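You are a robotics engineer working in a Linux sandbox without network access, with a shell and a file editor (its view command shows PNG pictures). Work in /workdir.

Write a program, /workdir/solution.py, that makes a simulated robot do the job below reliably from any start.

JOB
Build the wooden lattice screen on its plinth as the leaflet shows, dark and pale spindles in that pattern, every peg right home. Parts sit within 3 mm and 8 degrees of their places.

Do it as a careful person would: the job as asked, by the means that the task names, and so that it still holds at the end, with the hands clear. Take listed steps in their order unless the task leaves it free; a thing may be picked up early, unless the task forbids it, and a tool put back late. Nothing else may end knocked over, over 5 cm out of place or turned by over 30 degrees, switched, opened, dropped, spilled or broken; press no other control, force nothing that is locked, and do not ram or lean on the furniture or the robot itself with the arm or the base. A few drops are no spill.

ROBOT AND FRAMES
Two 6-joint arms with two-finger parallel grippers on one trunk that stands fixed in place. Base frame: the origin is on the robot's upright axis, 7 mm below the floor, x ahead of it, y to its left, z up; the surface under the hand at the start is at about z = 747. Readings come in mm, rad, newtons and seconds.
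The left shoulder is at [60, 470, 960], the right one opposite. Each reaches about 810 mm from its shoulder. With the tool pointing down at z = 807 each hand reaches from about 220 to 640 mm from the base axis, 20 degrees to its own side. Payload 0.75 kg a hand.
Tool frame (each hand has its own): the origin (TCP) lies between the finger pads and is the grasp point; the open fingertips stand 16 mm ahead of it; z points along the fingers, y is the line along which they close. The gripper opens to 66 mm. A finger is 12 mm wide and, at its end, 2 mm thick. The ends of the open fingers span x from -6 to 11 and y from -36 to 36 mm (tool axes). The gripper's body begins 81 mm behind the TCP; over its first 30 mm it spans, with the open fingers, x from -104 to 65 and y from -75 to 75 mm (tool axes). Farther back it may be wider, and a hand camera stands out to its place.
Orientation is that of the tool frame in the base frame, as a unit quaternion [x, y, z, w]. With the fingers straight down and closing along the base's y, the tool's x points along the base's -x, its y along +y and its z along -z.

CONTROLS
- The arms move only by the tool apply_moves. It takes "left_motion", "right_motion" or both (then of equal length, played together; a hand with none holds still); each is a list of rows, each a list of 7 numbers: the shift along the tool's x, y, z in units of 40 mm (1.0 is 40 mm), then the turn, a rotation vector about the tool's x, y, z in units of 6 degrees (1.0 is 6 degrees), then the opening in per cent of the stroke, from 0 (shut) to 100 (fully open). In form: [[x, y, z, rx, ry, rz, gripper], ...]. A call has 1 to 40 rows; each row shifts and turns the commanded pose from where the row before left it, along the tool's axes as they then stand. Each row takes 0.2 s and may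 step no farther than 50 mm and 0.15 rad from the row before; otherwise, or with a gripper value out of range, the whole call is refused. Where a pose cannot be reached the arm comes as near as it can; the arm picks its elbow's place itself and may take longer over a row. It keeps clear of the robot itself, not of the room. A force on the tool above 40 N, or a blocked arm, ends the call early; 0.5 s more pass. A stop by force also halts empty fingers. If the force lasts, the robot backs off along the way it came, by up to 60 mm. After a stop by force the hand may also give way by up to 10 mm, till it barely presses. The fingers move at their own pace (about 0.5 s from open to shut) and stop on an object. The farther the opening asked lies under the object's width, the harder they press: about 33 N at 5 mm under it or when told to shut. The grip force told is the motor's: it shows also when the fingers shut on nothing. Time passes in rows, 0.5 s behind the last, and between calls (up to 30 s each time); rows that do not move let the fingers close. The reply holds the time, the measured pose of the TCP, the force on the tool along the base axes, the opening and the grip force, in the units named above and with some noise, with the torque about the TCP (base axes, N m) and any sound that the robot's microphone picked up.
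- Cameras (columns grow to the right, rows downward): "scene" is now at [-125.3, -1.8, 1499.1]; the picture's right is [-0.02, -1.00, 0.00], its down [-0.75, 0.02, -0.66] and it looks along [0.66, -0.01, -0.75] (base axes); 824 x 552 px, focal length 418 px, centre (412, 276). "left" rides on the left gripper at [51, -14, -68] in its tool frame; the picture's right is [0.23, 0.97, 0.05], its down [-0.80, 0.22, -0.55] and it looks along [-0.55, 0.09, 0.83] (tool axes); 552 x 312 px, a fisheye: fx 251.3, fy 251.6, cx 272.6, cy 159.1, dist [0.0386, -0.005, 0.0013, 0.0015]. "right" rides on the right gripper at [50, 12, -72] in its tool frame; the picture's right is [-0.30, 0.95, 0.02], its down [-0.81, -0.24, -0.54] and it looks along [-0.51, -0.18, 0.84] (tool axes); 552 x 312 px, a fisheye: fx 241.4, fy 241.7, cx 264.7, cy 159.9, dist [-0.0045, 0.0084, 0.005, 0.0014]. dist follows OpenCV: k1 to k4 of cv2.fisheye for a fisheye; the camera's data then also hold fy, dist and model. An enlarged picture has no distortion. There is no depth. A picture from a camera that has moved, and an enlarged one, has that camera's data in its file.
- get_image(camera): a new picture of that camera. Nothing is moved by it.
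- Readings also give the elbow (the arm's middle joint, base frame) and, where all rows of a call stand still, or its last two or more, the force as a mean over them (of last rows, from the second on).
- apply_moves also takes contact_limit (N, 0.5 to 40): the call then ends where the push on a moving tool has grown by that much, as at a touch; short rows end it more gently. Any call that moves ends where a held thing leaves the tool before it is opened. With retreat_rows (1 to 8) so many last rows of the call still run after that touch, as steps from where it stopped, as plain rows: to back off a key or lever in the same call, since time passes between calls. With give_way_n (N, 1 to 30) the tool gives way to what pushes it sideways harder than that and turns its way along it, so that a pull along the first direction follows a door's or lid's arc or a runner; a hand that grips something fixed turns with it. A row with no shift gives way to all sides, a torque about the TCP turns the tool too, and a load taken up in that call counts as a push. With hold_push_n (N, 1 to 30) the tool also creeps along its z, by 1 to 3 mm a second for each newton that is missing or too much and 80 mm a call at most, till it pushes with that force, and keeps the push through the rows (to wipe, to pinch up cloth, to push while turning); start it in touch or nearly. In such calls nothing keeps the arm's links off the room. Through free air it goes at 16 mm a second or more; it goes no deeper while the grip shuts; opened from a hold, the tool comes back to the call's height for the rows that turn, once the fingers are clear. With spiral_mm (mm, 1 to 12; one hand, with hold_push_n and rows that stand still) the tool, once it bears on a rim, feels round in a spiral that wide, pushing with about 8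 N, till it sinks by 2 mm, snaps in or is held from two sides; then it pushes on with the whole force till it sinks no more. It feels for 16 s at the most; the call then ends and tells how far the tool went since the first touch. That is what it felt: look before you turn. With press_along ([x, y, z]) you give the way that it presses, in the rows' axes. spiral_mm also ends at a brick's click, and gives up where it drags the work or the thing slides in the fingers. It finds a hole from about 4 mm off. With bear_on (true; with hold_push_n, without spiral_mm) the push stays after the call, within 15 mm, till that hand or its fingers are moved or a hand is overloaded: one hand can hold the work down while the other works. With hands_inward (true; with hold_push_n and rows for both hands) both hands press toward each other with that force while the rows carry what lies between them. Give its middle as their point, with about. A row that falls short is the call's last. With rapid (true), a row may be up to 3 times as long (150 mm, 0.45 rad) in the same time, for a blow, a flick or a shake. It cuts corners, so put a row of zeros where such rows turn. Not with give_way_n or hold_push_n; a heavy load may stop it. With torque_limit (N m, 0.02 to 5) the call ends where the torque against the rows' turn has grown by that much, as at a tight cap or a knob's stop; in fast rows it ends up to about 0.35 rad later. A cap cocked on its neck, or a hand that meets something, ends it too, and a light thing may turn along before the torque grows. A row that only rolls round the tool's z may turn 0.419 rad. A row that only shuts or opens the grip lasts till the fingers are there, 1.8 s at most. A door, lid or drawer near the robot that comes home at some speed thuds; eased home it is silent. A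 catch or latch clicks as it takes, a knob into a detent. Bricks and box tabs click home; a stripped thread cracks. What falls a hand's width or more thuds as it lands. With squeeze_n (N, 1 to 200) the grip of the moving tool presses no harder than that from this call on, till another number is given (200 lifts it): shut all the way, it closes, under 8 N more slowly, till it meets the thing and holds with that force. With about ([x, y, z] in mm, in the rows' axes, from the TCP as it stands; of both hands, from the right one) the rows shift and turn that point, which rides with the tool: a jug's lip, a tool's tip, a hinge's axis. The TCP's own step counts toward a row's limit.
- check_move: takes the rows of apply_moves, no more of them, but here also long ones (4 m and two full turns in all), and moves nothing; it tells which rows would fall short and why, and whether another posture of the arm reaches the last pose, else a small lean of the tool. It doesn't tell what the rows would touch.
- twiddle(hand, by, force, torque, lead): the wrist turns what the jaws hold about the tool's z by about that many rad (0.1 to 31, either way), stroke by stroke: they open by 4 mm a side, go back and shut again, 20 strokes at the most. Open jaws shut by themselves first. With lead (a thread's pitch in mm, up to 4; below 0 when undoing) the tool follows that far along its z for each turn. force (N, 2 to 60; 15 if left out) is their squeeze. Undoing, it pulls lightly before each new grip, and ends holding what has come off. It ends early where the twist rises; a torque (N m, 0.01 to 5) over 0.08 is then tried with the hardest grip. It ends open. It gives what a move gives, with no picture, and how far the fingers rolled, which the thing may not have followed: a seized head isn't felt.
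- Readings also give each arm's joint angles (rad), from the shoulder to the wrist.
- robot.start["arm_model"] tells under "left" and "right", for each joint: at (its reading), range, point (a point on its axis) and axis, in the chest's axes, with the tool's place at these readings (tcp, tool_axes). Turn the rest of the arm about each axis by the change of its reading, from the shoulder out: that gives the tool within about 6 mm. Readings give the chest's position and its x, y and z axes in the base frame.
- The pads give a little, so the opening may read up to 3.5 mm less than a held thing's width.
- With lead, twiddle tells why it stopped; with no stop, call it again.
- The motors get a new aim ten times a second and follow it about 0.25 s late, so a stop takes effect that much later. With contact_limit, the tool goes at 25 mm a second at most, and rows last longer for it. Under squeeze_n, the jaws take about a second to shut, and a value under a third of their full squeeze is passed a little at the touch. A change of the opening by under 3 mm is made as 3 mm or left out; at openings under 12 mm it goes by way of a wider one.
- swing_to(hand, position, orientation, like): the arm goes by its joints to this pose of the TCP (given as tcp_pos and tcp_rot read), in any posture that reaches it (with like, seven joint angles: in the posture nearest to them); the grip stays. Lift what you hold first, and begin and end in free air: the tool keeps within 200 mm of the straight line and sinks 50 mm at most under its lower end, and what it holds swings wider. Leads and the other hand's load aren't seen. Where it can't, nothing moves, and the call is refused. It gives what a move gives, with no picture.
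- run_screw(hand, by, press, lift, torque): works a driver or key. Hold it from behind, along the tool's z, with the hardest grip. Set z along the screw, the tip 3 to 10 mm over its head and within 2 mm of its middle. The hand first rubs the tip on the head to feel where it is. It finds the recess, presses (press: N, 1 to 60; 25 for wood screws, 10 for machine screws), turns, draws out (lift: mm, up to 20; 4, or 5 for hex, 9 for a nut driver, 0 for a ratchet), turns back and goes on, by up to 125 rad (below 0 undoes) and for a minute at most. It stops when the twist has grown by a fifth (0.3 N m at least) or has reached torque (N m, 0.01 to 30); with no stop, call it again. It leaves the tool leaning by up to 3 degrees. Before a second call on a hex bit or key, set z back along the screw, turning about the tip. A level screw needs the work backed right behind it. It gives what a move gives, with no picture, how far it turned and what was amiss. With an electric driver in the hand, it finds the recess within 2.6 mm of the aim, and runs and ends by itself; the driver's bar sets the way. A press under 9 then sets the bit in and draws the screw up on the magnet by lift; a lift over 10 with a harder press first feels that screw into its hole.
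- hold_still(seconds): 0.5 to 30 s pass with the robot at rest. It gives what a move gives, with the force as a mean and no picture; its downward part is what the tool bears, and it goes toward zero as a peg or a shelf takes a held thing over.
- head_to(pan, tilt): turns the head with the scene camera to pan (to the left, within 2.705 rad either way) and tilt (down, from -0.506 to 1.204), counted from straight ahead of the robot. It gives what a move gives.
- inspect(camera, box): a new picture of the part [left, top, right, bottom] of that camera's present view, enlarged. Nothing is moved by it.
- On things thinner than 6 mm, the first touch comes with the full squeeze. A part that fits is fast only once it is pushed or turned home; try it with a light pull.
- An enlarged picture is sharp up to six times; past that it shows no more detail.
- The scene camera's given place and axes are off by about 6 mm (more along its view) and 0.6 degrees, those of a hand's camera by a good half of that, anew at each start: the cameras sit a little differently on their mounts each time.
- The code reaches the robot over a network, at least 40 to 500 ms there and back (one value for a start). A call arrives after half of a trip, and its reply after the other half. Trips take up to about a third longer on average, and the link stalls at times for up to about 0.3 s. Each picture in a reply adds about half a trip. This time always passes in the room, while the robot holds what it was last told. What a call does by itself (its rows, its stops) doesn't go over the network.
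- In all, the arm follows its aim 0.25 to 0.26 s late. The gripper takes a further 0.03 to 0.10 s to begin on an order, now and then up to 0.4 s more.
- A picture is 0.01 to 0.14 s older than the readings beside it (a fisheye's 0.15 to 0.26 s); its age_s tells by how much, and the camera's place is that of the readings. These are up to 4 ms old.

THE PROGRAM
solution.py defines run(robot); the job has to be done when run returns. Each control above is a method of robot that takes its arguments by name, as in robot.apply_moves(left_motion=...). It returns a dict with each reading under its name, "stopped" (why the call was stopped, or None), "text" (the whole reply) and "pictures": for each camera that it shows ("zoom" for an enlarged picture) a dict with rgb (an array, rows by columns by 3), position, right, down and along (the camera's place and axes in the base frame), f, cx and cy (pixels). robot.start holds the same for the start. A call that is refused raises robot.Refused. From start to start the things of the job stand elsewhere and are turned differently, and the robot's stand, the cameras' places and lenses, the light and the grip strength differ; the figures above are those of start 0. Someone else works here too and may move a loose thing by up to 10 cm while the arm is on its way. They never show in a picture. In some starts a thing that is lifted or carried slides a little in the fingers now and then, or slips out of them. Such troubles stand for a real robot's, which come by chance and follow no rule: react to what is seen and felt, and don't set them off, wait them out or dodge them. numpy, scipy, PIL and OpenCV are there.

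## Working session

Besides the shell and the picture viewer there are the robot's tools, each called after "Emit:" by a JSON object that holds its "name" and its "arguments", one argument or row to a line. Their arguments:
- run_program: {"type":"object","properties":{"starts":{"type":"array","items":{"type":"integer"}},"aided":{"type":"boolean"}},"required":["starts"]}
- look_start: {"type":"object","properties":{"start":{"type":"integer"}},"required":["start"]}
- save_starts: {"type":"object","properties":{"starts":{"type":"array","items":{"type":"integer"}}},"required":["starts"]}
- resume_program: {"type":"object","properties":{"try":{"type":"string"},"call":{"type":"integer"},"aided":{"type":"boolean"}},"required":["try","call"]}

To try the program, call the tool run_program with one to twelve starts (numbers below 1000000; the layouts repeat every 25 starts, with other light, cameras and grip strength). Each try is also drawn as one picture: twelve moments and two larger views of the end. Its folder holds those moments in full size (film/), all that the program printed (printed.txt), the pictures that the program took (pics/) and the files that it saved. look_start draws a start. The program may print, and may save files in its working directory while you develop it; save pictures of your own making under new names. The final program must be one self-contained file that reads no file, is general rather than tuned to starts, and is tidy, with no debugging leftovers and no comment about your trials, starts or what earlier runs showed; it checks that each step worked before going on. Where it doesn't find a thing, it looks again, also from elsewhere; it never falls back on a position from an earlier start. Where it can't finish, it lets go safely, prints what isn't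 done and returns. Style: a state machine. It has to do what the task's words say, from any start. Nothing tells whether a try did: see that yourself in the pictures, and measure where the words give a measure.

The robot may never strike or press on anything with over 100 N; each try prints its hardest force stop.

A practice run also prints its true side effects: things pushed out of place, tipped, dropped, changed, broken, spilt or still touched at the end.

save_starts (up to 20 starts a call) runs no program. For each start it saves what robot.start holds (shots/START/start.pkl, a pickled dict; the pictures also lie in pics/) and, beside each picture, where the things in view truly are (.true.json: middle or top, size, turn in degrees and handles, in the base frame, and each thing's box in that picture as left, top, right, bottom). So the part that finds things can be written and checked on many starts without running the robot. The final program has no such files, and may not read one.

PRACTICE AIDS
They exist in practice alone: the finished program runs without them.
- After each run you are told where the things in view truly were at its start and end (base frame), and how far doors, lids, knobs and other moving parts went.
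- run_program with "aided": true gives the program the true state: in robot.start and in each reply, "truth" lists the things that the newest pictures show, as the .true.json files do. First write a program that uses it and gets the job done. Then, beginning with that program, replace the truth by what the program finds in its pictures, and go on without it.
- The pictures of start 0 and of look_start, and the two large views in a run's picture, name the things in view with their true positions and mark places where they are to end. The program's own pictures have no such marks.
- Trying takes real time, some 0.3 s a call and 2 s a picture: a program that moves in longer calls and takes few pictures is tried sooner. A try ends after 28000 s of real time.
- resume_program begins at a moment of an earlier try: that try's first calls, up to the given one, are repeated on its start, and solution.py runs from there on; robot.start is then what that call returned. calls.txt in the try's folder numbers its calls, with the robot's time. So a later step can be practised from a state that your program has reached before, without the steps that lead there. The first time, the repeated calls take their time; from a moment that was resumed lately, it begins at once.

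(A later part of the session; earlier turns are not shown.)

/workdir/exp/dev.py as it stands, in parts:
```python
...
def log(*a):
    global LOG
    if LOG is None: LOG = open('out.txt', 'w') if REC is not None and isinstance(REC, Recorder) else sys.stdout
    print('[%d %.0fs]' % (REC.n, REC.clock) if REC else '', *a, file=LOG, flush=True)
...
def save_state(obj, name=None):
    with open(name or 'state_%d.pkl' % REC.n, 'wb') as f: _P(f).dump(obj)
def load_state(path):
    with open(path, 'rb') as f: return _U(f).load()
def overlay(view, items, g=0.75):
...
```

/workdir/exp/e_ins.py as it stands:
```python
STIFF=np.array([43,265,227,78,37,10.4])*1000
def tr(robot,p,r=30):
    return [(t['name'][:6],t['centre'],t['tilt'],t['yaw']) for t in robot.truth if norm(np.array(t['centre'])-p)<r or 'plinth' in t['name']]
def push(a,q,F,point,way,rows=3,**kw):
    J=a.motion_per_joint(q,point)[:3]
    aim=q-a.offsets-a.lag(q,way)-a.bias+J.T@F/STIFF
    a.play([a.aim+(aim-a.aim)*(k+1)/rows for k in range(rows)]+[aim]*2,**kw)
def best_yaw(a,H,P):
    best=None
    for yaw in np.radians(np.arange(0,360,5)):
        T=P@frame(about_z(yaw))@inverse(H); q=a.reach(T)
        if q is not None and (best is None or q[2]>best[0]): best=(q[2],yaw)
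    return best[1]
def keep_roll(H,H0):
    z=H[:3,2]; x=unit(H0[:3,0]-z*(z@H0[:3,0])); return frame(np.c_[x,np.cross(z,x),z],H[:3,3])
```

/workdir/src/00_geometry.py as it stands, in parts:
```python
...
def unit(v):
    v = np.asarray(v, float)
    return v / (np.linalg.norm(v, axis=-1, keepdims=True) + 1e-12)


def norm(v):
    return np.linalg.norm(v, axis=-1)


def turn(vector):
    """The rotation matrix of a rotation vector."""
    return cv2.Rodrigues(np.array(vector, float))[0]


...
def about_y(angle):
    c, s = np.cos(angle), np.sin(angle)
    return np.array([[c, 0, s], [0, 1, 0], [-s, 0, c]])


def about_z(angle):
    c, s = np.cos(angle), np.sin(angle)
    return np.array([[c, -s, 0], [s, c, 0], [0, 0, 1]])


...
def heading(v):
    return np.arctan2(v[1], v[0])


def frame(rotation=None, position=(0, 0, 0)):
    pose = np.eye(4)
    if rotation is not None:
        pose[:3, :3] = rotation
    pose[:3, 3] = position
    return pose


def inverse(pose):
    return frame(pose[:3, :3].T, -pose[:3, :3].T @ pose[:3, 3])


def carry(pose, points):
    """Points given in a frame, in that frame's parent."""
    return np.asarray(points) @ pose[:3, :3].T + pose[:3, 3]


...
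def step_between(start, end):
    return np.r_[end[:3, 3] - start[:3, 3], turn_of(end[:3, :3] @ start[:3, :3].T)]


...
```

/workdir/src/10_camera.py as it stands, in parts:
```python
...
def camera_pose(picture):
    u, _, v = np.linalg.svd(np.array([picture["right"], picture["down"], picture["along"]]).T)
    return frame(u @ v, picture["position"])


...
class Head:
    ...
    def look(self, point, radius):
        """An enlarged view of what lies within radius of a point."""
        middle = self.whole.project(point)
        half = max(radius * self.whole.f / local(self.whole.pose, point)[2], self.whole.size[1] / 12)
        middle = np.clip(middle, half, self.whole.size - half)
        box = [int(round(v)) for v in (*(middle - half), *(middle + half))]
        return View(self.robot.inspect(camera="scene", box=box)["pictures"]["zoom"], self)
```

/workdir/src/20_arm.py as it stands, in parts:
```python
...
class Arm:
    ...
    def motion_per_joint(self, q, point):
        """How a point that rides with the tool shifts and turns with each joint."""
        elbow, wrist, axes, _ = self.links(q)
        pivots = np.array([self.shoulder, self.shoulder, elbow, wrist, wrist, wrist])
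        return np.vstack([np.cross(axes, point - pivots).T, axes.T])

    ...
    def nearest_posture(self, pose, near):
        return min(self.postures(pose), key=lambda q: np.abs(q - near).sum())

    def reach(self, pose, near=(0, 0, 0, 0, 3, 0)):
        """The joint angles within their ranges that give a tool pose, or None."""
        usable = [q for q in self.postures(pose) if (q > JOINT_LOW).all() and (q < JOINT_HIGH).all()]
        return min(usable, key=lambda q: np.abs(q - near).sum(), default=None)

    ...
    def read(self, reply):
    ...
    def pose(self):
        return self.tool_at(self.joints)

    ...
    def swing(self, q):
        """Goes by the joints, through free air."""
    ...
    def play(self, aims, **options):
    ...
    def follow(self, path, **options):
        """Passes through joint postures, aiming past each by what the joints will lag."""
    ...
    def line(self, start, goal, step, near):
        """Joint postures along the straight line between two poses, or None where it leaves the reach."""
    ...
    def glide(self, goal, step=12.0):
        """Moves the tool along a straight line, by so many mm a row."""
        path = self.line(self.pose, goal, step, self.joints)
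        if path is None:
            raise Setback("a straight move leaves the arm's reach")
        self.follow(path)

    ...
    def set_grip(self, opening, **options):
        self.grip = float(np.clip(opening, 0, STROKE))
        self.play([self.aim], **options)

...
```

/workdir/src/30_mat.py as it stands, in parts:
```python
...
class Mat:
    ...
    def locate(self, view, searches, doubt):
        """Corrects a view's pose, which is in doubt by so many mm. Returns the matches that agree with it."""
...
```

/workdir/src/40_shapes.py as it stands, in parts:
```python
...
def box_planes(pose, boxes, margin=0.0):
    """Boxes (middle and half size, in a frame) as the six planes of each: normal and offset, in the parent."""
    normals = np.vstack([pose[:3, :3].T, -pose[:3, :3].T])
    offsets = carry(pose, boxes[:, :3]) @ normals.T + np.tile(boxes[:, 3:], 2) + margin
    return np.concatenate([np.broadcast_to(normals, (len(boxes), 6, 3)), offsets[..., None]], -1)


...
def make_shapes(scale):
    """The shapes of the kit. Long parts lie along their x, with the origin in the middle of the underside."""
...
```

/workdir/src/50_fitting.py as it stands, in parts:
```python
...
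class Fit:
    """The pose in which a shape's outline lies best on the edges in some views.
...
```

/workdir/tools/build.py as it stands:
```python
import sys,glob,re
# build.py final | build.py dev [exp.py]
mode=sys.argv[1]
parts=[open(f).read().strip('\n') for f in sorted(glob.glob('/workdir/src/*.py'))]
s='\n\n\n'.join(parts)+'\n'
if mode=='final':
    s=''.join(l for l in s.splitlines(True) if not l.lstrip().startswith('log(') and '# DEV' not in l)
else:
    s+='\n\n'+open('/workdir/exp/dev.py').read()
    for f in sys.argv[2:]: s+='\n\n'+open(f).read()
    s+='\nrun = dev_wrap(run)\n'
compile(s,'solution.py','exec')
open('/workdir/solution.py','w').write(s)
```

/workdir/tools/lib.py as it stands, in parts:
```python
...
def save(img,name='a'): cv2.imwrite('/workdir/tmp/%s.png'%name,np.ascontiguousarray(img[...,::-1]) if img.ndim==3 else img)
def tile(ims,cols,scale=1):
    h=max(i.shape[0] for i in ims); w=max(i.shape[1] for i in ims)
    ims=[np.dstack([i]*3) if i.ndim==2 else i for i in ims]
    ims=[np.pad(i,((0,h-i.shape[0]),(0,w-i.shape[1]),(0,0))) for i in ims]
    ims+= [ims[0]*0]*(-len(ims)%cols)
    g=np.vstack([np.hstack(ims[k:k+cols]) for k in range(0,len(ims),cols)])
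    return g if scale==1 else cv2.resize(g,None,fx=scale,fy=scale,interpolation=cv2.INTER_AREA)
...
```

```bash
cd /workdir && cat runs/011_start0/out.txt | cut -c1-400; cat > tools/b1.py <<'EOF'
exec(open('/workdir/tools/lib.py').read())
V=load_state('/workdir/runs/011_start0/views.pkl')
save(tile([overlay(V[k],V[k].fits) for k in ('13','0','F25')],3))
EOF
python3 tools/b1.py
```

```text
[3 107s] [ 0.83  0.77  1.19 -0.02  0.74  0.24]
[4 107s] 35 tip [ 1.87  0.05 37.11] tilt [-0.3  -0.16] H [ 2.5  -0.38  7.85] [-23.72  -4.82] seat [476.74  19.27 795.44] [0.04 0.03] q 0.72 0.74 F [ 1.2 -0.6  3.8] [('screen', [482.0, -7.0, 768.0], 0, -71.0), ('pale s', [477.0, 15.0, 834.0], 0, -88.0)]
[6 109s] 14 tip [ 2.25 -1.26 16.  ] tilt [-0.45  0.27] H [ 2.87 -0.53  7.8 ] [-23.72  -4.7 ] seat [476.14  19.42 796.52] [0.05 0.11] q 0.74 0.73 F [ 1.6 -2.4  4.9] [('screen', [482.0, -7.0, 768.0], 0, -71.0), ('pale s', [476.0, 14.0, 814.0], 1, -88.0)]
[11 114s] [-0.25  1.17 -2.43  0.32 -0.12 -0.44]
[12 114s] 13 tip [ 0.86 -0.51 15.3 ] tilt [-0.29  0.26] H [ 2.78 -0.25  7.65] [-23.52  -4.75] seat [476.26  19.35 796.79] [0.05 0.13] q 0.74 0.72 F [ 5.  -6.4 -1.7] [('screen', [482.0, -7.0, 768.0], 0, -71.0), ('pale s', [476.0, 15.0, 813.0], 1, -88.0)]
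[14 116s] 0 tip [ 1.07 -0.41  8.74] tilt [5.09 1.56] H [ 2.84 -0.25  7.11] [-28.79  -3.36] seat [476.37  19.71 796.87] [0.07 0.11] q 0.70 0.72 F [-9.   9.1  9.6] [('screen', [482.0, -7.0, 768.0], 0, -71.0), ('pale s', [479.0, 14.0, 806.0], 7, -88.0)]
[16 119s] F3 tip [-0.71 -0.3   2.43] tilt [5.24 2.32] H [ 2.74 -0.4   6.82] [-33.09  -1.06] seat [476.48  19.83 796.39] [0.08 0.2 ] q 0.61 0.69 F [ 10.89 -11.1   -0.16] [('screen', [482.0, -7.0, 768.0], 0, -71.0), ('pale s', [478.0, 16.0, 799.0], 10, -87.0)]
[18 121s] F6 tip [-1.23 -0.55  1.45] tilt [3.02 2.39] H [ 2.26 -0.35  7.36] [-31.32  -0.79] seat [476.71  19.98 796.5 ] [0.1  0.27] q 0.70 0.68 F [ 7.62 -7.78  0.92] [('screen', [482.0, -7.0, 768.0], 0, -71.0), ('pale s', [476.0, 17.0, 799.0], 5, -85.0)]
[20 123s] F10 tip [-1.18 -0.58  1.26] tilt [0.48 2.23] H [ 2.25 -0.31  7.34] [-28.88  -1.06] seat [476.73  20.26 796.4 ] [0.14 0.31] q 0.70 0.64 F [ 8.42 -9.5   5.52] [('screen', [482.0, -7.0, 768.0], 0, -71.0), ('pale s', [475.0, 17.0, 799.0], 3, -84.0)]
[22 125s] F15 tip [-1.03 -0.45  1.37] tilt [-3.3   1.82] H [ 2.14 -0.26  7.03] [-25.08  -1.28] seat [476.6   20.41 796.43] [0.17 0.34] q 0.67 0.65 F [ 1.7  -1.84  9.96] [('screen', [482.0, -6.0, 768.0], 0, -71.0), ('pale s', [473.0, 19.0, 799.0], 5, -83.0)]
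[24 127s] F20 tip [-0.87 -0.61  1.86] tilt [-5.47  1.85] H [ 2.11 -0.2   6.56] [-22.94  -0.98] seat [476.73  20.58 796.26] [0.19 0.37] q 0.69 0.67 F [ 7.68 -8.66 14.45] [('screen', [482.0, -6.0, 768.0], 0, -71.0), ('pale s', [472.0, 19.0, 799.0], 6, -83.0)]
[26 129s] F25 tip [-0.58 -0.48  2.03] tilt [-7.91  1.74] H [ 1.92 -0.2   6.33] [-20.37  -1.1 ] seat [476.18  20.73 796.19] [0.23 0.38] q 0.69 0.65 F [  9.45 -11.23  19.33] [('screen', [481.0, -6.0, 768.0], 0, -71.0), ('pale s', [471.0, 20.0, 799.0], 8, -83.0)]
[28 131s] F0 tip [-0.4  -0.43  2.58] tilt [-7.17  1.87] H [ 1.7  -0.38  5.82] [-21.92  -1.21] seat [476.81  19.6  796.92] [0.25 0.4 ] q 0.70 0.65 F [-3.54  3.66 -0.57] [('screen', [482.0, -7.0, 768.0], 0, -71.0), ('pale s', [473.0, 18.0, 800.0], 7, -83.0)]
[30 134s] U3 tip [ 0.16 -0.34  3.39] tilt [-7.49  2.26] H [ 1.99 -0.18  6.16] [-22.46  -1.25] seat [479.46  16.4  796.92] [0.28 0.35] q 0.69 0.58 F [-9.28 10.05  5.02] [('screen', [485.0, -11.0, 768.0], 0, -71.0), ('pale s', [476.0, 15.0, 801.0], 7, -83.0)]
[32 136s] U6 tip [ 1.36 -0.17  7.29] tilt [-7.77  2.5 ] H [ 2.   -0.26  6.31] [-23.07  -1.15] seat [482.14  13.33 797.1 ] [0.3  0.26] q 0.71 0.60 F [-5.83  6.86  1.78] [('screen', [488.0, -14.0, 768.0], 0, -71.0), ('pale s', [480.0, 12.0, 805.0], 8, -83.0)]
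[32 136s] real 79 s, cpu 3 s
```

View /workdir/tmp/a.png

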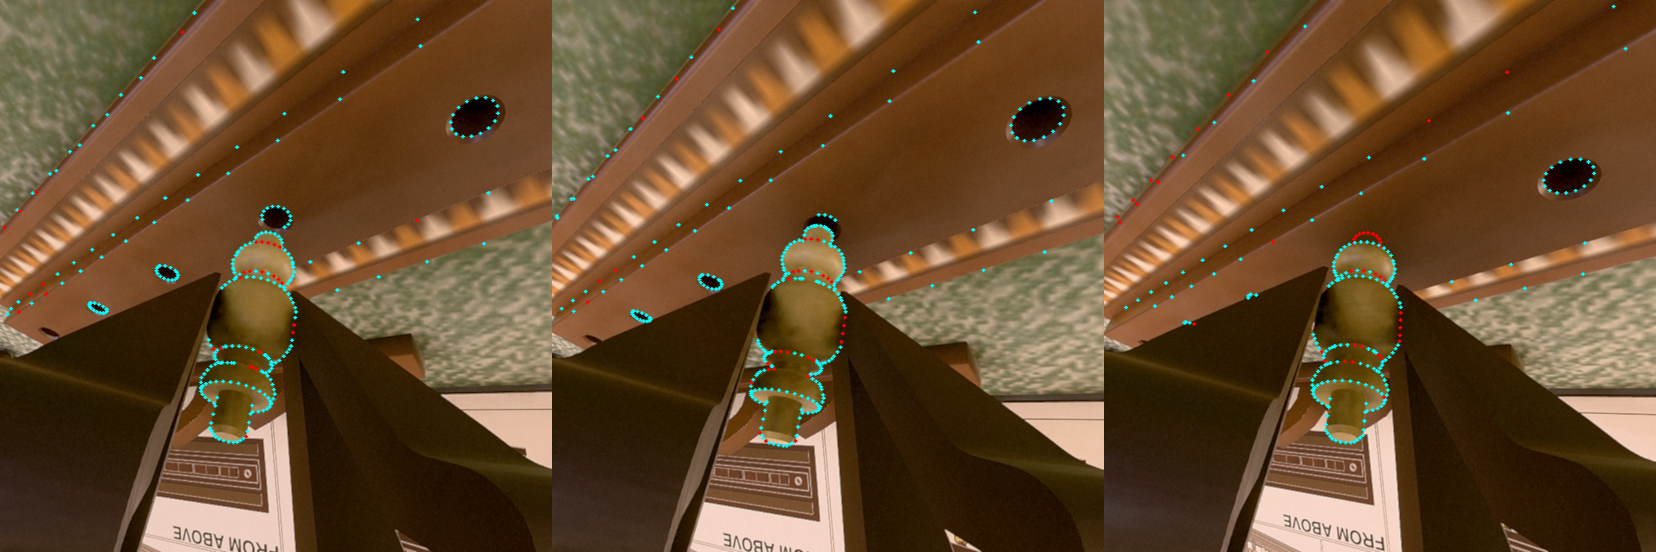

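```bash
cd /workdir
cat > exp/e5.py <<'EOF'
def run(robot):
    head,arms,mat=load_state('/workdir/runs/010_start0/state_12.pkl'); L,R=arms; a=L; V={}
    s=0.9435; sh=make_shapes(s)
    PL=frame(about_z(np.radians(-70.35)),[483.7,-3.7,755.1])
    H=frame(about_y(np.radians(180+24)),[2.6,0,8])
    v=a.look(carry(a.pose,[0,0,10]),45); H=keep_roll(inverse(a.pose)@Fit(sh['spindle'],a.pose@H,(2,2,2,4,4,0),[v]).pose,H)
    seat=frame(None,[-26*s,0,44*s]); seat=seat@frame(about_z(best_yaw(a,H,PL@seat)))
    goal=lambda h: PL@seat@frame(None,[0,0,h])@inverse(H)
    def see(name,first=False):
        nonlocal H,PL
        v=a.look(carry(a.pose@H,[0,0,-10]),60); V[name]=v
        f=Fit(sh['spindle'],a.pose@H,(1,1,2,2,2,0),[v]); H=keep_roll(inverse(a.pose)@f.pose,H)
        P0=frame(about_z(heading(PL[:3,0])),PL[:3,3])
        g=Fit(sh['plinth'],P0,(3,3,3,.3,.3,.5) if first else (1,1,1,.2,.2,.3),[v],box_planes(f.pose,sh['spindle'].boxes,1),about=P0@seat); PL=g.pose
        v.fits=[f,g]
        rel=inverse(PL@seat)@f.pose
        log(name,'tip',carry(rel,[0,0,-29*s])+[0,0,29*s],'tilt',rel[:2,2]*57.3,'H',H[:3,3],H[:2,2]*57.3,'err',(a.read_joints-a.aim)*1e3,tr(robot,f.pose[:3,3]))
    def move(h,use):
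        tip=frame(None,carry(H,[0,0,-27])); now=a.pose@tip
        d=step_between(now,goal(h)@tip)[:3]; J=a.motion_per_joint(a.joints,now[:3,3])[:3]
        dq=np.zeros(6)
        if len(use)==2: dq[use]=np.linalg.solve(J[:2,use],d[:2])
        else: dq[use]=np.linalg.solve(J[:,use],d)
        q0=a.joints; n=1 if len(use)==2 else 4
        a.follow([q0+dq*(k+1)/n for k in range(n)]); log('   want',dq*1e3,'got',(a.joints-q0)*1e3)
    a.swing(a.reach(goal(190))); a.glide(goal(35),20); log(a.joints); see('35',True)
    a.glide(goal(16),6); see('16')
    move(12,[1,3,4]); see('12')
    move(12,[3,4]); see('12b')
    move(4,[1,3,4]); see('4')
    move(-1,[1,3,4]); see('-1')
    for k in range(3):
        a.play([a.aim+[0,0.005,0,0,0,0]]); see('p%d'%k)
    a.play([a.aim-[0,0.015,0,0,0,0]]); see('rel')
    a.set_grip(30); see('open'); a.read(robot.hold_still(seconds=2)); see('open2')
    save_state((head,arms,mat,PL,H,seat))
    a.set_grip(0); see('regrip')
    for k in range(4):
        move(3*k+3,[1,3,4]); see('up%d'%k)
    save_state(V,'views.pkl')
    # joint behaviour in free air
    a.glide(goal(60),10); D=[]
    for j,st in ((0,.002),(3,.002),(4,.002),(5,.004),(1,.004),(2,.003)):
        for sg in (1,-1):
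            r=[]
            for k in range(14):
                d=np.zeros(6); d[j]=sg*st; q0=a.read_joints; a.play([a.aim+d]); r.append(((a.read_joints-q0)[j]*1e3,(a.read_joints-a.aim)[j]*1e3)); D.append((a.aim,a.read_joints))
            log(j,sg*st,'\n',np.array(r).T.round(1))
    save_state(D,'steps.pkl')
EOF
python3 tools/build.py dev exp/e_ins.py exp/e5.py
```

```text
(no output)
```

Emit:
{"name": "resume_program", "arguments": {
  "try": "010_start0",
  "call": 77,
  "aided": true
}}

```text
start 0: the program ran to its end; ended at 284 s after 205 calls; force stops 0; side effects: ls spindle1 is still touched; picture: runs/012_start0/film.png
truly, at the start (base frame, mm): screen plinth middle [482.0, -7.0, 768.0], turned -71.0 degrees; grooved stile middle [370.0, 269.0, 857.0], turned -106.0 degrees; grooved stile middle [433.0, -358.0, 857.0], turned 70.0 degrees; dark spindle middle [384.0, -278.0, 784.0], turned 18.0 degrees; pale spindle middle [264.0, 327.0, 784.0], turned -90.0 degrees; pale spindle middle [399.0, 386.0, 784.0], turned -135.0 degrees; dark spindle middle [575.0, -252.0, 767.0], turned 9.0 degrees; turned bar middle [319.0, -167.0, 766.0], turned 95.0 degrees; pale spindle middle [440.0, -401.0, 784.0], turned -112.0 degrees; dark spindle middle [277.0, 270.0, 784.0], turned 31.0 degrees; dark spindle middle [478.0, -262.0, 784.0], turned -96.0 degrees; pale spindle middle [483.0, 256.0, 784.0], turned 171.0 degrees; turned bar middle [369.0, -30.0, 766.0], turned -79.0 degrees; dark spindle middle [552.0, -251.0, 784.0], turned -52.0 degrees; pale spindle middle [406.0, 247.0, 784.0], turned -174.0 degrees; pale spindle middle [601.0, -390.0, 784.0], turned 99.0 degrees
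truly, at the end (base frame, mm): screen plinth middle [486.0, -10.0, 768.0], turned -71.0 degrees; grooved stile middle [370.0, 269.0, 857.0], turned -106.0 degrees; grooved stile middle [433.0, -358.0, 857.0], turned 70.0 degrees; dark spindle middle [384.0, -278.0, 784.0], turned 18.0 degrees; pale spindle middle [478.0, 14.0, 860.0], turned -83.0 degrees; pale spindle middle [399.0, 386.0, 784.0], turned -135.0 degrees; dark spindle middle [575.0, -252.0, 767.0], turned 9.0 degrees; turned bar middle [319.0, -167.0, 766.0], turned 95.0 degrees; pale spindle middle [440.0, -401.0, 784.0], turned -112.0 degrees; dark spindle middle [277.0, 270.0, 784.0], turned 31.0 degrees; dark spindle middle [478.0, -262.0, 784.0], turned -96.0 degrees; pale spindle middle [483.0, 256.0, 784.0], turned 171.0 degrees; turned bar middle [369.0, -30.0, 766.0], turned -79.0 degrees; dark spindle middle [552.0, -251.0, 784.0], turned -52.0 degrees; pale spindle middle [406.0, 247.0, 784.0], turned -174.0 degrees; pale spindle middle [601.0, -390.0, 784.0], turned 99.0 degrees
```

```bash
cd /workdir && cat runs/012_start0/out.txt | sed "s/('screen', //; s/('pale s', //; s/\.0,/,/g" | cut -c1-300
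```

```text
[3 107s] [ 0.83  0.77  1.19 -0.02  0.74  0.24]
[4 107s] 35 tip [ 1.04 -1.82 36.38] tilt [-0.12  0.77] H [ 2.94 -0.26  7.77] [-23.95  -3.98] err [ 0.93 10.14 -2.84  2.96  7.45 -5.28] [[482, -7, 768.0], 0, -71.0), [475, 14, 833.0], 1, -85.0)]
[6 109s] 16 tip [ 2.78  0.32 17.56] tilt [-0.53 -0.01] H [ 3.59 -0.25  7.8 ] [-23.83  -3.89] err [-1.11  7.05  1.28 -3.97  4.53  3.29] [[482, -7, 768.0], 0, -71.0), [477, 15, 815.0], 0, -85.0)]
[7 111s]    want [0.  8.2 0.  5.9 5.6 0. ] got [-0.03  4.35  2.47 13.1   1.63 -3.85]
[8 111s] 12 tip [ 0.41 -1.34 13.41] tilt [-0.15  0.44] H [ 3.48 -0.2   7.95] [-23.63  -3.94] err [-0.07  3.71 11.62  1.35 -5.67  0.22] [[482, -7, 768.0], 0, -71.0), [475, 15, 811.0], 1, -84.0)]
[9 113s]    want [ 0.    0.    0.   -7.45  3.18  0.  ] got [-0.26  1.26 -1.27 -4.05 12.3  -7.38]
[10 113s] 12b tip [-2.17 -0.48 12.17] tilt [ 0.74 -0.16] H [3.32 0.26 7.63] [-23.88  -4.01] err [-0.29 21.96  7.87  6.    4.92 -3.31] [[482, -7, 768.0], 0, -71.0), [474, 17, 810.0], 1, -85.0)]
[11 115s]    want [  0.    16.44   0.    -6.59 -22.67   0.  ] got [  1.25  20.91  -1.06  -8.31 -18.32   0.55]
[12 115s] 4 tip [-1.09  0.07  1.89] tilt [ 0.26 -0.16] H [ 3.3  -0.41  7.68] [-23.49  -3.58] err [ 1.21  9.3   8.13  2.75 11.94  4.62] [[482, -7, 768.0], 0, -71.0), [475, 16, 799.0], 1, -85.0)]
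[13 117s]    want [  0.     6.1    0.    -1.53 -10.23   0.  ] got [ 1.12  3.27 -2.72 -7.38 -9.77  2.69]
[14 117s] -1 tip [-0.41 -0.36  1.58] tilt [ 0.2  -0.09] H [ 3.26 -0.48  7.72] [-23.95  -3.36] err [ 1.09  6.13  6.49 -3.7  10.6   6.76] [[483, -8, 768.0], 0, -71.0), [476, 15, 799.0], 1, -85.0)]
[16 118s] p0 tip [-0.38 -0.32  1.4 ] tilt [0.19 0.  ] H [ 3.38 -0.46  7.56] [-24.25  -3.17] err [ 1.82  3.13  5.32 -8.95  4.67 10.93] [[484, -9, 768.0], 0, -71.0), [477, 14, 799.0], 1, -85.0)]
[18 119s] p1 tip [-0.49 -0.35  1.48] tilt [0.27 0.05] H [ 3.41 -0.35  7.54] [-24.38  -3.23] err [ 0.97 -1.79  5.63 -5.31  2.9   7.08] [[484, -9, 768.0], 0, -71.0), [477, 14, 799.0], 1, -85.0)]
[20 120s] p2 tip [-0.47 -0.37  1.55] tilt [0.35 0.27] H [ 3.39 -0.56  7.49] [-24.46  -3.09] err [-0.11 -6.7   5.72 -0.98  1.91  1.2 ] [[484, -9, 768.0], 0, -71.0), [477, 14, 799.0], 1, -85.0)]
[22 122s] rel tip [-0.52 -0.43  1.59] tilt [0.55 0.33] H [ 3.35 -0.59  7.48] [-24.56  -3.09] err [-0.31  8.86  3.73  0.01  4.9   2.32] [[484, -9, 768.0], 0, -71.0), [477, 14, 799.0], 1, -85.0)]
[24 123s] open tip [-0.31 -0.37  1.16] tilt [-0.23 -0.17] H [ 2.03 -0.81  5.15] [-23.72  -3.61] err [-0.74 13.63  4.74  2.39  1.39 -1.01] [[484, -9, 768.0], 0, -71.0), [477, 14, 798.0], 0, -85.0)]
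[26 126s] open2 tip [-0.36 -0.39  1.27] tilt [-0.37 -0.19] H [ 1.98 -0.84  4.89] [-23.59  -3.63] err [-0.74 13.81  4.77  2.39  1.18 -1.01] [[484, -9, 768.0], 0, -71.0), [477, 14, 798.0], 0, -85.0)]
[28 128s] regrip tip [-0.67 -0.76  1.34] tilt [-0.29 -0.14] H [ 2.39 -0.02  4.49] [-23.9   -3.63] err [ 0.71 13.57  7.2   1.27 -5.79  0.53] [[484, -9, 768.0], 0, -71.0), [476, 14, 798.0], 0, -84.0)]
[29 130s]    want [ 0.   -2.66  0.   -5.78  0.1   0.  ] got [ -1.23  -0.87   0.51   2.74  -1.63 -12.14]
[30 130s] up0 tip [-0.45 -0.34  1.68] tilt [-0.46 -0.25] H [ 2.48 -0.55  4.63] [-23.87  -3.61] err [-1.27 33.07  9.74 10.68  5.16 -8.07] [[485, -9, 768.0], 0, -71.0), [477, 14, 799.0], 0, -85.0)]
[31 132s]    want [ 0.   -7.69  0.   -2.58  5.1   0.  ] got [ 1.6  -3.19  1.36 -6.01 -1.28 -9.36]
[32 132s] up1 tip [-0.51 -0.3   2.94] tilt [-0.93 -0.73] H [ 2.49 -0.25  4.46] [-23.69  -3.61] err [ 1.56 42.37 10.58  2.23 -2.44 -5.29] [[485, -9, 768.0], 0, -71.0), [477, 13, 800.0], 0, -85.0)]
[33 134s]    want [  0.   -10.85   0.    -2.22   7.51   0.  ] got [  1.62 -13.37  -1.24  -8.88   4.69  -4.28]
[34 134s] up2 tip [ 0.67 -0.31 10.87] tilt [-1.2  -1.02] H [ 2.3  -0.33  4.68] [-24.02  -3.43] err [ 1.59 38.43  7.97 -2.32 -2.5  -0.21] [[486, -10, 768.0], 0, -71.0), [478, 12, 808.0], 1, -86.0)]
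[35 136s]    want [ 0.   -2.61  0.   -0.7   5.6   0.  ] got [  0.12  -0.55   3.57 -13.18  -5.78   8.17]
[36 136s] up3 tip [ 1.33  1.3  10.5 ] tilt [-1.24 -1.41] H [ 2.32 -0.4   4.63] [-24.24  -3.38] err [  0.08  34.84  12.76 -10.95 -12.43  12.24] [[486, -10, 768.0], 0, -71.0), [480, 13, 808.0], 2, -86.0)]
[51 151s] 0 0.002 
 [[ 0.2  0.1  1.8  2.5  2.8  2.3  0.5  1.7  1.4  2.2  3.5  1.   0.9  3. ]
 [-0.8 -2.7 -2.9 -2.3 -1.6 -1.3 -2.8 -3.2 -3.8 -3.6 -2.1 -3.1 -4.2 -3.2]]
[65 163s] 0 -0.002 
 [[-0.   0.   0.  -3.7 -2.8 -0.2 -3.8 -1.8 -1.7 -1.8 -3.3 -0.3 -1.1 -2.4]
 [-1.2  0.8  2.8  1.1  0.4  2.2  0.4  0.6  0.9  1.1 -0.1  1.6  2.5  2.1]]
[79 175s] 3 0.002 
 [[ 0.1  0.   0.  13.5  0.   0.   0.1  0.3  2.7  0.   3.1 -0.8  2.4  1.7]
 [-3.1 -5.1 -7.1  4.5  2.5  0.5 -1.4 -3.1 -2.4 -4.4 -3.4 -6.2 -5.7 -6. ]]
[93 187s] 3 -0.002 
 [[ 0.   0.   4.9  0.  -7.8 -4.3  0.   0.  -7.2  0.   0.   0.  -6.9  0. ]
 [-4.  -2.   4.9  6.9  1.1 -1.2  0.8  2.8 -2.4 -0.4  1.6  3.6 -1.3  0.7]]
[107 199s] 4 0.002 
 [[ -3.2   6.9   0.    0.    0.    0.   12.    0.    0.    0.   -3.8   8.    0.    0. ]
 [ -9.4  -4.5  -6.5  -8.5 -10.5 -12.5  -2.4  -4.4  -6.4  -8.4 -14.3  -8.3 -10.3 -12.3]]
[121 211s] 4 -0.002 
 [[  4.1   0.    0.   -0.2   0.    0.   -0.9   0.7  -3.1 -16.7   6.3   0.7   0.5   0. ]
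 [ -6.2  -4.2  -2.2  -0.4   1.6   3.6   4.7   7.4   6.4  -8.3  -0.1   2.6   5.1   7.1]]
[135 223s] 5 0.004 
 [[  0.    0.   10.6   0.   -5.3   9.    0.4   5.    0.    6.2   7.2   0.    6.2   7.2]
 [  2.2  -1.8   4.8   0.8  -8.5  -3.5  -7.1  -6.1 -10.1  -7.9  -4.7  -8.7  -6.5  -3.3]]
[149 235s] 5 -0.004 
 [[  0.   -2.8 -10.4   1.9   0.9  -8.3  -1.4  -9.4   1.2  -5.    0.    0.   -3.6  -5.3]
 [  0.7   1.9  -4.6   1.4   6.2   1.9   4.6  -0.8   4.4   3.4   7.4  11.4  11.8  10.4]]
[163 248s] 1 0.004 
 [[-0.   0.   0.4 -0.4 -0.3  0.   6.1  0.8  4.2  3.9  6.4  0.3 11.1 -0.3]
 [27.8 23.8 20.2 15.8 11.5  7.5  9.6  6.4  6.6  6.5  8.9  5.1 12.2  7.9]]
[177 260s] 1 -0.004 
 [[  0.    0.    0.3   0.1   0.   -0.2   1.2  -0.5  -1.4  -6.9  -3.1 -10.3  -1.   -2.7]
 [ 11.9  15.9  20.2  24.3  28.3  32.1  37.3  40.8  43.4  40.5  41.4  35.1  38.1  39.4]]
[191 272s] 2 0.003 
 [[ 1.2  0.5  3.4  3.5  4.8  3.2  1.1 -0.7  5.7  1.8 -0.8  8.8  5.9  0. ]
 [ 9.4  6.8  7.2  7.7  9.6  9.8  7.9  4.2  6.9  5.7  1.8  7.6 10.5  7.5]]
[205 284s] 2 -0.003 
 [[ 3.1 -3.8 -2.6 -4.1 -5.2  0.4 -5.1  0.  -4.8 -0.1 -4.7 -1.9 -5.4 -0.7]
 [13.6 12.8 13.2 12.1  9.9 13.2 11.2 14.2 12.4 15.3 13.6 14.7 12.3 14.6]]
[205 284s] real 327 s, cpu 5 s
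```

```bash
cd /workdir
cat > tools/b1.py <<'EOF'
exec(open('/workdir/tools/lib.py').read())
D=np.array(load_state('/workdir/runs/012_start0/steps.pkl'))
head,arms,mat=load_state('/workdir/runs/010_start0/state_12.pkl'); a=arms[0]
E=(D[:,1]-D[:,0])*1e3
np.set_printoptions(precision=1)
print(E[:28].T)
print(E[112:140].T)
d=np.diff(D[:,1],axis=0)*1e3
np.set_printoptions(precision=2)
sel=np.r_[0:27,112:139]
print(np.corrcoef(d[0:27].T)); print(E[:28].std(0))
EOF
python3 tools/b1.py
```

```text
[[ -0.8  -2.7  -2.9  -2.3  -1.6  -1.3  -2.8  -3.2  -3.8  -3.6  -2.1  -3.1  -4.2  -3.2  -1.2   0.8   2.8   1.1   0.4   2.2   0.4   0.6   0.9   1.1  -0.1   1.6   2.5   2.1]
 [ 36.4  37.   37.2  37.4  38.1  38.   37.8  36.5  37.5  36.5  36.6  36.1  36.3  35.1  35.5  35.5  35.5  34.4  34.3  34.2  33.7  34.5  34.   33.9  33.6  34.1  33.9  35. ]
 [ 15.2  13.1  12.3  11.2  10.4  10.8  11.   11.5   8.5  10.9  11.4  12.6  12.1  13.1  12.   12.   12.   14.8  14.4  14.5  15.5  14.6  14.1  13.9  15.7  14.3  14.1  11.7]
 [ -3.7  -4.4  -4.3  -5.9  -2.5  -8.5   1.2  -0.7   0.6   1.7  -0.6  -1.1  -1.1  -1.4  -1.4  -1.4  -1.4   0.4   1.6   0.8   2.7   3.8   4.6   2.5   3.4   1.8  -1.4  -1.1]
 [ -1.7  -0.3   0.6   1.4   2.1   1.4  -4.7  -5.4  -2.   -4.4  -5.1  -7.6  -7.2  -9.5  -8.8  -8.8  -8.8 -10.6 -10.2  -9.9 -10.5 -10.5  -0.5   1.1  -0.6   1.3   2.9   3.8]
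 [  1.3   3.7   1.6   5.    1.3   9.4  -0.5   0.2  -1.7  -0.1   4.6   1.4   0.3   1.5   1.5   1.5   1.5  -1.2  -2.7   0.2  -2.8  -5.1  -4.6  -2.6  -2.5  -3.8   1.3   2.7]]
[[-0.2 -0.2  0.2  0.  -0.2 -0.2 -0.4 -0.3 -0.1  0.2 -0.8 -0.9 -0.8 -0.3 -0.3 -0.3 -0.5 -0.4 -0.4 -0.6 -0.2 -0.5 -0.1 -0.5  0.1 -0.6 -0.4  0.1]
 [27.8 23.8 20.2 15.8 11.5  7.5  9.6  6.4  6.6  6.5  8.9  5.1 12.2  7.9 11.9 15.9 20.2 24.3 28.3 32.1 37.3 40.8 43.4 40.5 41.4 35.1 38.1 39.4]
 [14.2 14.2 13.3 14.5 15.  15.  13.  13.  17.1 12.5 13.8 13.3  9.9 10.6 10.6 10.6  9.7  9.5  9.5  9.7  7.   7.8  9.8  8.  11.  12.6  9.6 11.1]
 [ 1.1  1.1 -0.5 -0.1 -0.2 -0.2  0.2  0.2  0.1 -1.1  1.1  1.2  1.5 -0.1 -0.1 -0.1  0.9 -0.1 -0.1  1.4 -1.5  0.   0.6  1.  -1.8  0.4  0.3 -1.2]
 [-2.5 -2.5 -3.7 -0.1 -4.7 -4.7  0.3 -0.4 -8.7 -0.6 -2.2 -2.  -0.5 -2.6 -2.6 -2.6  2.5 -1.9 -1.9 -0.2 -2.1 -0.7  3.2 -0.1  1.  -4.8 -0.7 -1.7]
 [-0.8 -0.8  0.4  0.1 -0.1 -0.1  0.1  0.3  0.4  2.  -0.2 -0.3  0.2  1.5  1.5  1.5 -1.1  1.5  1.5  0.5  2.5  1.3 -0.6  0.1  2.4 -0.2  0.   0.8]]
[[ 1.    0.01 -0.11 -0.19 -0.15  0.22]
 [ 0.01  1.   -0.83  0.05  0.3  -0.05]
 [-0.11 -0.83  1.    0.05 -0.51 -0.02]
 [-0.19  0.05  0.05  1.   -0.31 -0.88]
 [-0.15  0.3  -0.51 -0.31  1.    0.29]
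 [ 0.22 -0.05 -0.02 -0.88  0.29  1.  ]]
[2.12 1.43 1.75 2.94 4.82 3.07]
```

```bash
cd /workdir && cat >> tools/lib.py <<'EOF'
def records(d):
    out=[]
    with open('/workdir/runs/%s/rec.pkl'%d,'rb') as f:
        while True:
            try: out.append(pickle.load(f))
            except EOFError: return out
def tcp_of(r,side):
    x,y,z,w=unit(r[side+'_tcp_rot']); return frame(turn(unit([x,y,z])*2*np.arctan2(norm([x,y,z]),w)),r[side+'_tcp_pos'])
EOF
cat > tools/b1.py <<'EOF'
exec(open('/workdir/tools/lib.py').read())
head,arms,mat=load_state('/workdir/runs/010_start0/state_12.pkl'); a=arms[0]
R=records('012_start0'); V=list(load_state('/workdir/runs/012_start0/views.pkl').items()); k=-1
for n,name,kw,r in R:
    if 'left_tcp_rot' in r: T=tcp_of(r,'left'); last=r
    if name=='inspect':
        C=camera_pose(r['pictures']['zoom']); print(n,V[k][0],step_between(a.read_mount,inverse(T)@C)*[1,1,1,1e3,1e3,1e3],(np.delete(last['left_joint angles'],2)-a.nearest_posture(T,np.delete(last['left_joint angles'],2)))*1e3); k+=1
print(last['left_tcp_rot'],r['pictures']['zoom'])
J=np.array([np.delete(r['left_joint angles'],2) for n,name,kw,r in R[38:]])
D=np.array(load_state('/workdir/runs/012_start0/steps.pkl'))
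np.set_printoptions(precision=0)
E=(J-D[:,0])*1e3
print(E[:28].T); print(E[28:56,3],E[56:84,4],E[84:112,5],E[112:140,1],E[140:,2],sep='\n')
EOF
python3 tools/b1.py
```

```text
1 up3 [ 0.15  0.21  0.08  0.35 -2.67  0.48] [-0.65  0.4   0.59  0.9  -0.15 -0.79]
4 35 [-0.34  0.5   0.27  1.95 -1.62  1.44] [ 0.39  0.95 -0.57  3.74  1.65 -4.38]
6 16 [ 0.31  0.28  0.34  0.1  -1.45  0.03] [-0.84  0.16 -0.02 -1.92  0.79 -0.06]
8 12 [ 0.06  0.36  0.73 -0.48 -1.9   0.89] [-0.81  1.81 -0.49 -2.02  1.17  1.79]
10 12b [ 0.14  0.63  0.24 -2.87 -2.31  2.06] [ 1.45  0.55  0.78 -1.97  0.87  0.17]
12 4 [-0.05  0.24  0.3   1.   -0.92  1.5 ] [ 0.2   1.64 -2.16  1.34  1.18 -3.37]
14 -1 [-0.12  0.15  0.47  0.5  -1.    1.82] [ 1.08  2.37 -2.44 -0.28  2.96 -1.06]
16 p0 [ 0.    0.33  0.24  2.47 -1.06  1.88] [ 0.35  0.36 -1.28  3.97 -0.11 -5.23]
18 p1 [ 0.03  0.26  0.28  0.53 -0.99  1.62] [ 1.19  0.29 -1.59  0.33  1.66 -1.38]
20 p2 [-0.06  0.03  0.2   1.78 -0.52 -0.82] [ 0.28  2.19 -1.67  2.    0.65 -0.51]
22 rel [ 0.03  0.11  0.2   1.49 -1.48  1.42] [ 0.47  1.64 -1.69  1.01  1.66 -1.62]
24 open [ 0.08  0.13  0.15  0.15 -2.66  0.7 ] [ 0.91 -0.14  1.3  -2.37  0.17  1.71]
26 open2 [ 0.04  0.12  0.06  0.15 -2.66  0.7 ] [ 0.91 -0.31  1.27 -2.37  0.38  1.71]
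28 regrip [ 0.02  0.51 -0.03  0.26 -0.7   0.48] [-0.54 -0.07 -0.16 -0.25  1.35  0.17]
30 up0 [ 0.12  0.02  0.29  0.16 -1.56  0.77] [ 0.69  0.79 -0.67 -0.99 -0.02  0.3 ]
32 up1 [-0.03  0.29  0.29  0.22 -1.56 -0.58] [-0.91  1.99 -2.03 -1.97  1.26  0.67]
34 up2 [-0.27  0.43  0.35  2.12 -0.98  0.56] [-0.54  1.35 -0.79  1.91  1.56 -4.05]
36 up3 [-0.19  0.42  0.1   2.54 -0.15  1.81] [-0.65  1.9  -2.37  5.09  4.34 -5.22]Traceback (most recent call last):
  File "/workdir/tools/b1.py", line 8, in <module>
    print(last['left_tcp_rot'],r['pictures']['zoom'])
                               ~~~~~~~~~~~~~^^^^^^^^
KeyError: 'zoom'
```

```bash
cd /workdir && cat > tools/b1.py <<'EOF'
exec(open('/workdir/tools/lib.py').read())
head,arms,mat=load_state('/workdir/runs/010_start0/state_12.pkl'); a=arms[0]
R=records('012_start0'); V=load_state('/workdir/runs/012_start0/views.pkl'); sh=make_shapes(.9435)
prev=None
for k,v in V.items():
    f,g=v.fits
    h=Fit(sh['plinth'],g.pose,(2,2,2,1,1,1),[v],box_planes(f.pose,sh['spindle'].boxes,1),about=g.about)
    p0=v.pose; m=mat.locate(v,(4,3),5)
    print(k,'read turn',step_between(prev if prev is not None else p0,p0)[3:]*1e3,'plinth',h.pose[:2,2]*1e3,'%.1f'%((heading(h.pose[:3,0])+1.228)*1e3),'mat',None if m is None else (len(m[0]),step_between(p0,v.pose)*[1,1,1,1e3,1e3,1e3])); prev=p0
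J=np.array([np.delete(r['left_joint angles'],2) for n,name,kw,r in R[38:]])
D=np.array(load_state('/workdir/runs/012_start0/steps.pkl'))
np.set_printoptions(precision=0)
E=(J-D[:,0])*1e3
print(E[:28].T); print(E[28:56,3],E[56:84,4],E[84:112,5],E[112:140,1],E[140:,2],sep='\n')
EOF
python3 tools/b1.py
```

```text
35 read turn [0. 0. 0.] plinth [3.   1.82] -1.5 mat (33, array([-0.32,  0.38,  1.47, -0.35,  4.62, -0.06]))
16 read turn [  9.52 -13.42   8.68] plinth [3.31 4.32] -2.1 mat (26, array([-0.7 , -0.19,  0.76, -0.19,  1.63, -1.38]))
12 read turn [-0.14 12.37  1.64] plinth [2.81 3.67] -1.5 mat (24, array([-0.92,  0.53,  0.54, -3.49,  1.88, -3.35]))
12b read turn [15.74  1.24 -7.7 ] plinth [0.87 3.47] -3.4 mat (22, array([-1.32, -0.31,  0.29, -5.01,  5.87, -2.27]))
4 read turn [ 3.68 -0.62 -6.28] plinth [ 3.65 -1.1 ] -1.6 mat (20, array([-0.13,  0.12, -0.44, -1.65,  0.16, -1.31]))
-1 read turn [ -2.91 -10.64  -2.4 ] plinth [ 2.98 -1.65] -2.9 mat (19, array([-0.92, -0.06,  0.51,  3.08,  4.34, -2.  ]))
p0 read turn [-3.44 -4.47 -0.57] plinth [ 2.79 -0.97] -2.7 mat (18, array([-0.31, -0.12, -0.17,  0.2 ,  1.94, -0.41]))
p1 read turn [-0.69 -0.61  0.02] plinth [ 3.51 -0.99] -3.5 mat (18, array([-0.39, -0.19, -0.16,  0.35,  1.86, -0.49]))
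p2 read turn [-2.76  2.45 -0.76] plinth [ 2.85 -0.26] -4.1 mat (18, array([-0.37, -0.01, -0.18, -0.06,  1.3 , -0.6 ]))
rel read turn [ 0.54  0.41 -0.1 ] plinth [ 2.7  -0.47] -3.7 mat (18, array([-0.24, -0.17, -0.22,  0.33,  1.93, -0.36]))
open read turn [ 1.22  0.72 -0.38] plinth [ 2.33 -0.94] -4.1 mat (11, array([-0.34, -0.01, -0.41, -0.94,  1.26, -1.53]))
open2 read turn [0. 0. 0.] plinth [ 2.01 -0.6 ] -4.3 mat (15, array([-0.43, -0.15, -0.26, -0.43,  2.29, -1.03]))
regrip read turn [-2.33 -1.7  -0.78] plinth [ 3.64 -2.4 ] -3.1 mat (18, array([-0.43, -0.11, -0.55, -0.56,  1.02, -1.52]))
up0 read turn [ 0.19 -3.93 -8.78] plinth [ 2.89 -3.06] -3.2 mat (20, array([-0.48,  0.09,  0.16, -1.54,  3.02, -1.27]))
up1 read turn [  3.76  -8.36 -11.61] plinth [ 3.38 -0.96] -4.9 mat (17, array([-0.37, -0.04, -0.48, -0.94,  3.53, -0.87]))
up2 read turn [ -1.13 -12.68 -11.04] plinth [5.38 5.06] -6.1 mat (19, array([-1.15,  0.38,  0.1 ,  1.07,  2.93, -3.19]))
up3 read turn [ 3.82 -7.59 -0.19] plinth [5.23 4.72] -5.9 mat (19, array([-0.39, -0.22, -0.28,  0.38,  2.81, -0.12]))
[[-1. -3. -1. -2. -0. -2. -2. -3. -3. -3. -2. -4. -4. -3. -1.  1.  3.  2.  1.  3.  1.  1.  2.  2. -0.  2.  3.  3.]
 [40. 40. 40. 40. 40. 40. 40. 38. 38. 38. 38. 38. 38. 36. 36. 36. 36. 36. 36. 36. 36. 36. 36. 36. 36. 36. 36. 36.]
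 [10. 10. 10. 10. 10. 10. 10. 10. 10. 10. 10. 10. 10. 12. 12. 12. 12. 12. 12. 12. 12. 12. 12. 12. 12. 12. 12. 12.]
 [-4. -4. -6. -6. -6. -6.  1.  1.  1.  1. -1. -1. -1. -1. -1. -1. -1. -1.  3.  3.  4.  6.  3.  3.  3.  3. -1. -1.]
 [ 2.  2.  2.  2.  2.  2. -4. -4. -5. -5. -5. -7. -7. -7. -7. -7. -7. -9. -9. -9. -9. -9.  2.  3.  3.  3.  3.  3.]
 [ 0.  3.  1.  1.  3.  5. -2. -2. -2.  0.  3.  0.  0.  0.  0.  0.  0. -4. -4. -4. -6. -9. -2. -2. -4. -6.  0.  0.]]
[-3. -5. -7.  3.  1. -1. -3. -5.  0. -2. -4. -6. -6. -4. -2.  0.  3.  5. -1.  1.  3.  5. -2.  0.  2.  4. -1.  1.]
[ -9.  -2.  -4.  -6.  -8.  -9.  -2.  -4.  -6.  -8. -12.  -7.  -9. -11.  -7.  -5.  -3.  -1.   1.   3.   5.   7.   9.  -6.  -1.   1.   1.   3.]
[ -1.  -5.   3.  -1. -10.  -3.  -7.  -4.  -8.  -7.  -6. -10.  -7.  -4.   0.   4.  -4.   0.   4.  -1.   3.  -3.   2.   1.   5.   9.  10.  10.]
[29. 25. 21. 17. 13.  9. 10.  8.  9.  6. 11.  7. 14. 10. 14. 18. 22. 26. 30. 34. 38. 42. 46. 41. 43. 37. 39. 40.]
[ 7.  8.  5.  5.  9.  8.  5.  4.  6.  5.  2.  4. 12.  9. 12. 11. 12. 10.  8.  9. 10. 13. 11. 14. 10. 13. 11. 12.]
```

```bash
cd /workdir && cat tools/plot.py | head -30; cat > tools/b1.py <<'EOF'
exec(open('/workdir/tools/lib.py').read())
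R=records('012_start0')
J=np.array([np.delete(r['left_joint angles'],2) for n,name,kw,r in R[38:]])
D=np.array(load_state('/workdir/runs/012_start0/steps.pkl'))
M=np.array([r['left_moment'] for n,name,kw,r in R[38:]]);F=np.array([r['left_ft_force'] for n,name,kw,r in R[38:]])
E=(J-D[:,0])*1e3
im=np.full((900,1500,3),255,np.uint8)
for j in range(6):
    y0=75+150*j; cv2.line(im,(0,y0),(1500,y0),(200,200,200)); sc=5 if j!=1 else 3
    e=E[:,j]-(25 if j==1 else 10 if j==2 else 0)
    for k in range(len(e)):
        cv2.circle(im,(10+int(k*8.8),int(y0-sc*e[k])),3,(255,0,0) if k and abs(D[k,0,j]-D[k-1,0,j])>1e-6 else (0,0,255),-1)
save(im)
EOF
python3 tools/b1.py
```

```text
import numpy as np, cv2
COL=[(200,30,30),(30,140,30),(30,30,220),(0,0,0),(200,0,200),(0,160,200),(160,160,0),(120,120,120)]
def panel(series,title='',w=330,h=260,lines=True,equal=False):
    im=np.full((h,w,3),255,np.uint8)
    X=np.concatenate([s[0] for s in series]);Y=np.concatenate([s[1] for s in series])
    x0,x1,y0,y1=np.nanmin(X),np.nanmax(X),np.nanmin(Y),np.nanmax(Y)
    if x1==x0:x1+=1
    if y1==y0:y1+=1
    f=lambda x,y:(int(40+(x-x0)/(x1-x0)*(w-50)),int(h-20-(y-y0)/(y1-y0)*(h-40)))
    for v in np.linspace(y0,y1,5): cv2.line(im,f(x0,v),f(x1,v),(225,225,225)); cv2.putText(im,'%.3g'%v,(0,f(0,v)[1]+4),0,.35,(0,0,0))
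    for v in np.linspace(x0,x1,5): cv2.line(im,f(v,y0),f(v,y1),(225,225,225)); cv2.putText(im,'%.3g'%v,(f(v,0)[0]-15,h-4),0,.35,(0,0,0))
    for i,(x,y) in enumerate(series):
        p=[f(a,b) for a,b in zip(x,y) if np.isfinite(a+b)]
        for a in p: cv2.circle(im,a,2 if len(p)<300 else 1,COL[i%8],-1)
        if lines: cv2.polylines(im,[np.array(p)],False,COL[i%8],1,cv2.LINE_AA)
    cv2.putText(im,title,(45,12),0,.45,(0,0,0)); return im
def grid(ims,n,path=None,rgb=False):
    h=max(i.shape[0] for i in ims);w=max(i.shape[1] for i in ims)
    W=np.zeros((h*((len(ims)+n-1)//n),w*n,3),np.uint8)
    for k,i in enumerate(ims):
        if i.ndim==2:i=np.dstack([i]*3)
        W[k//n*h:k//n*h+i.shape[0],k%n*w:k%n*w+i.shape[1]]=i
    if path: cv2.imwrite(path,W[...,::-1] if rgb else W)
    return W
```

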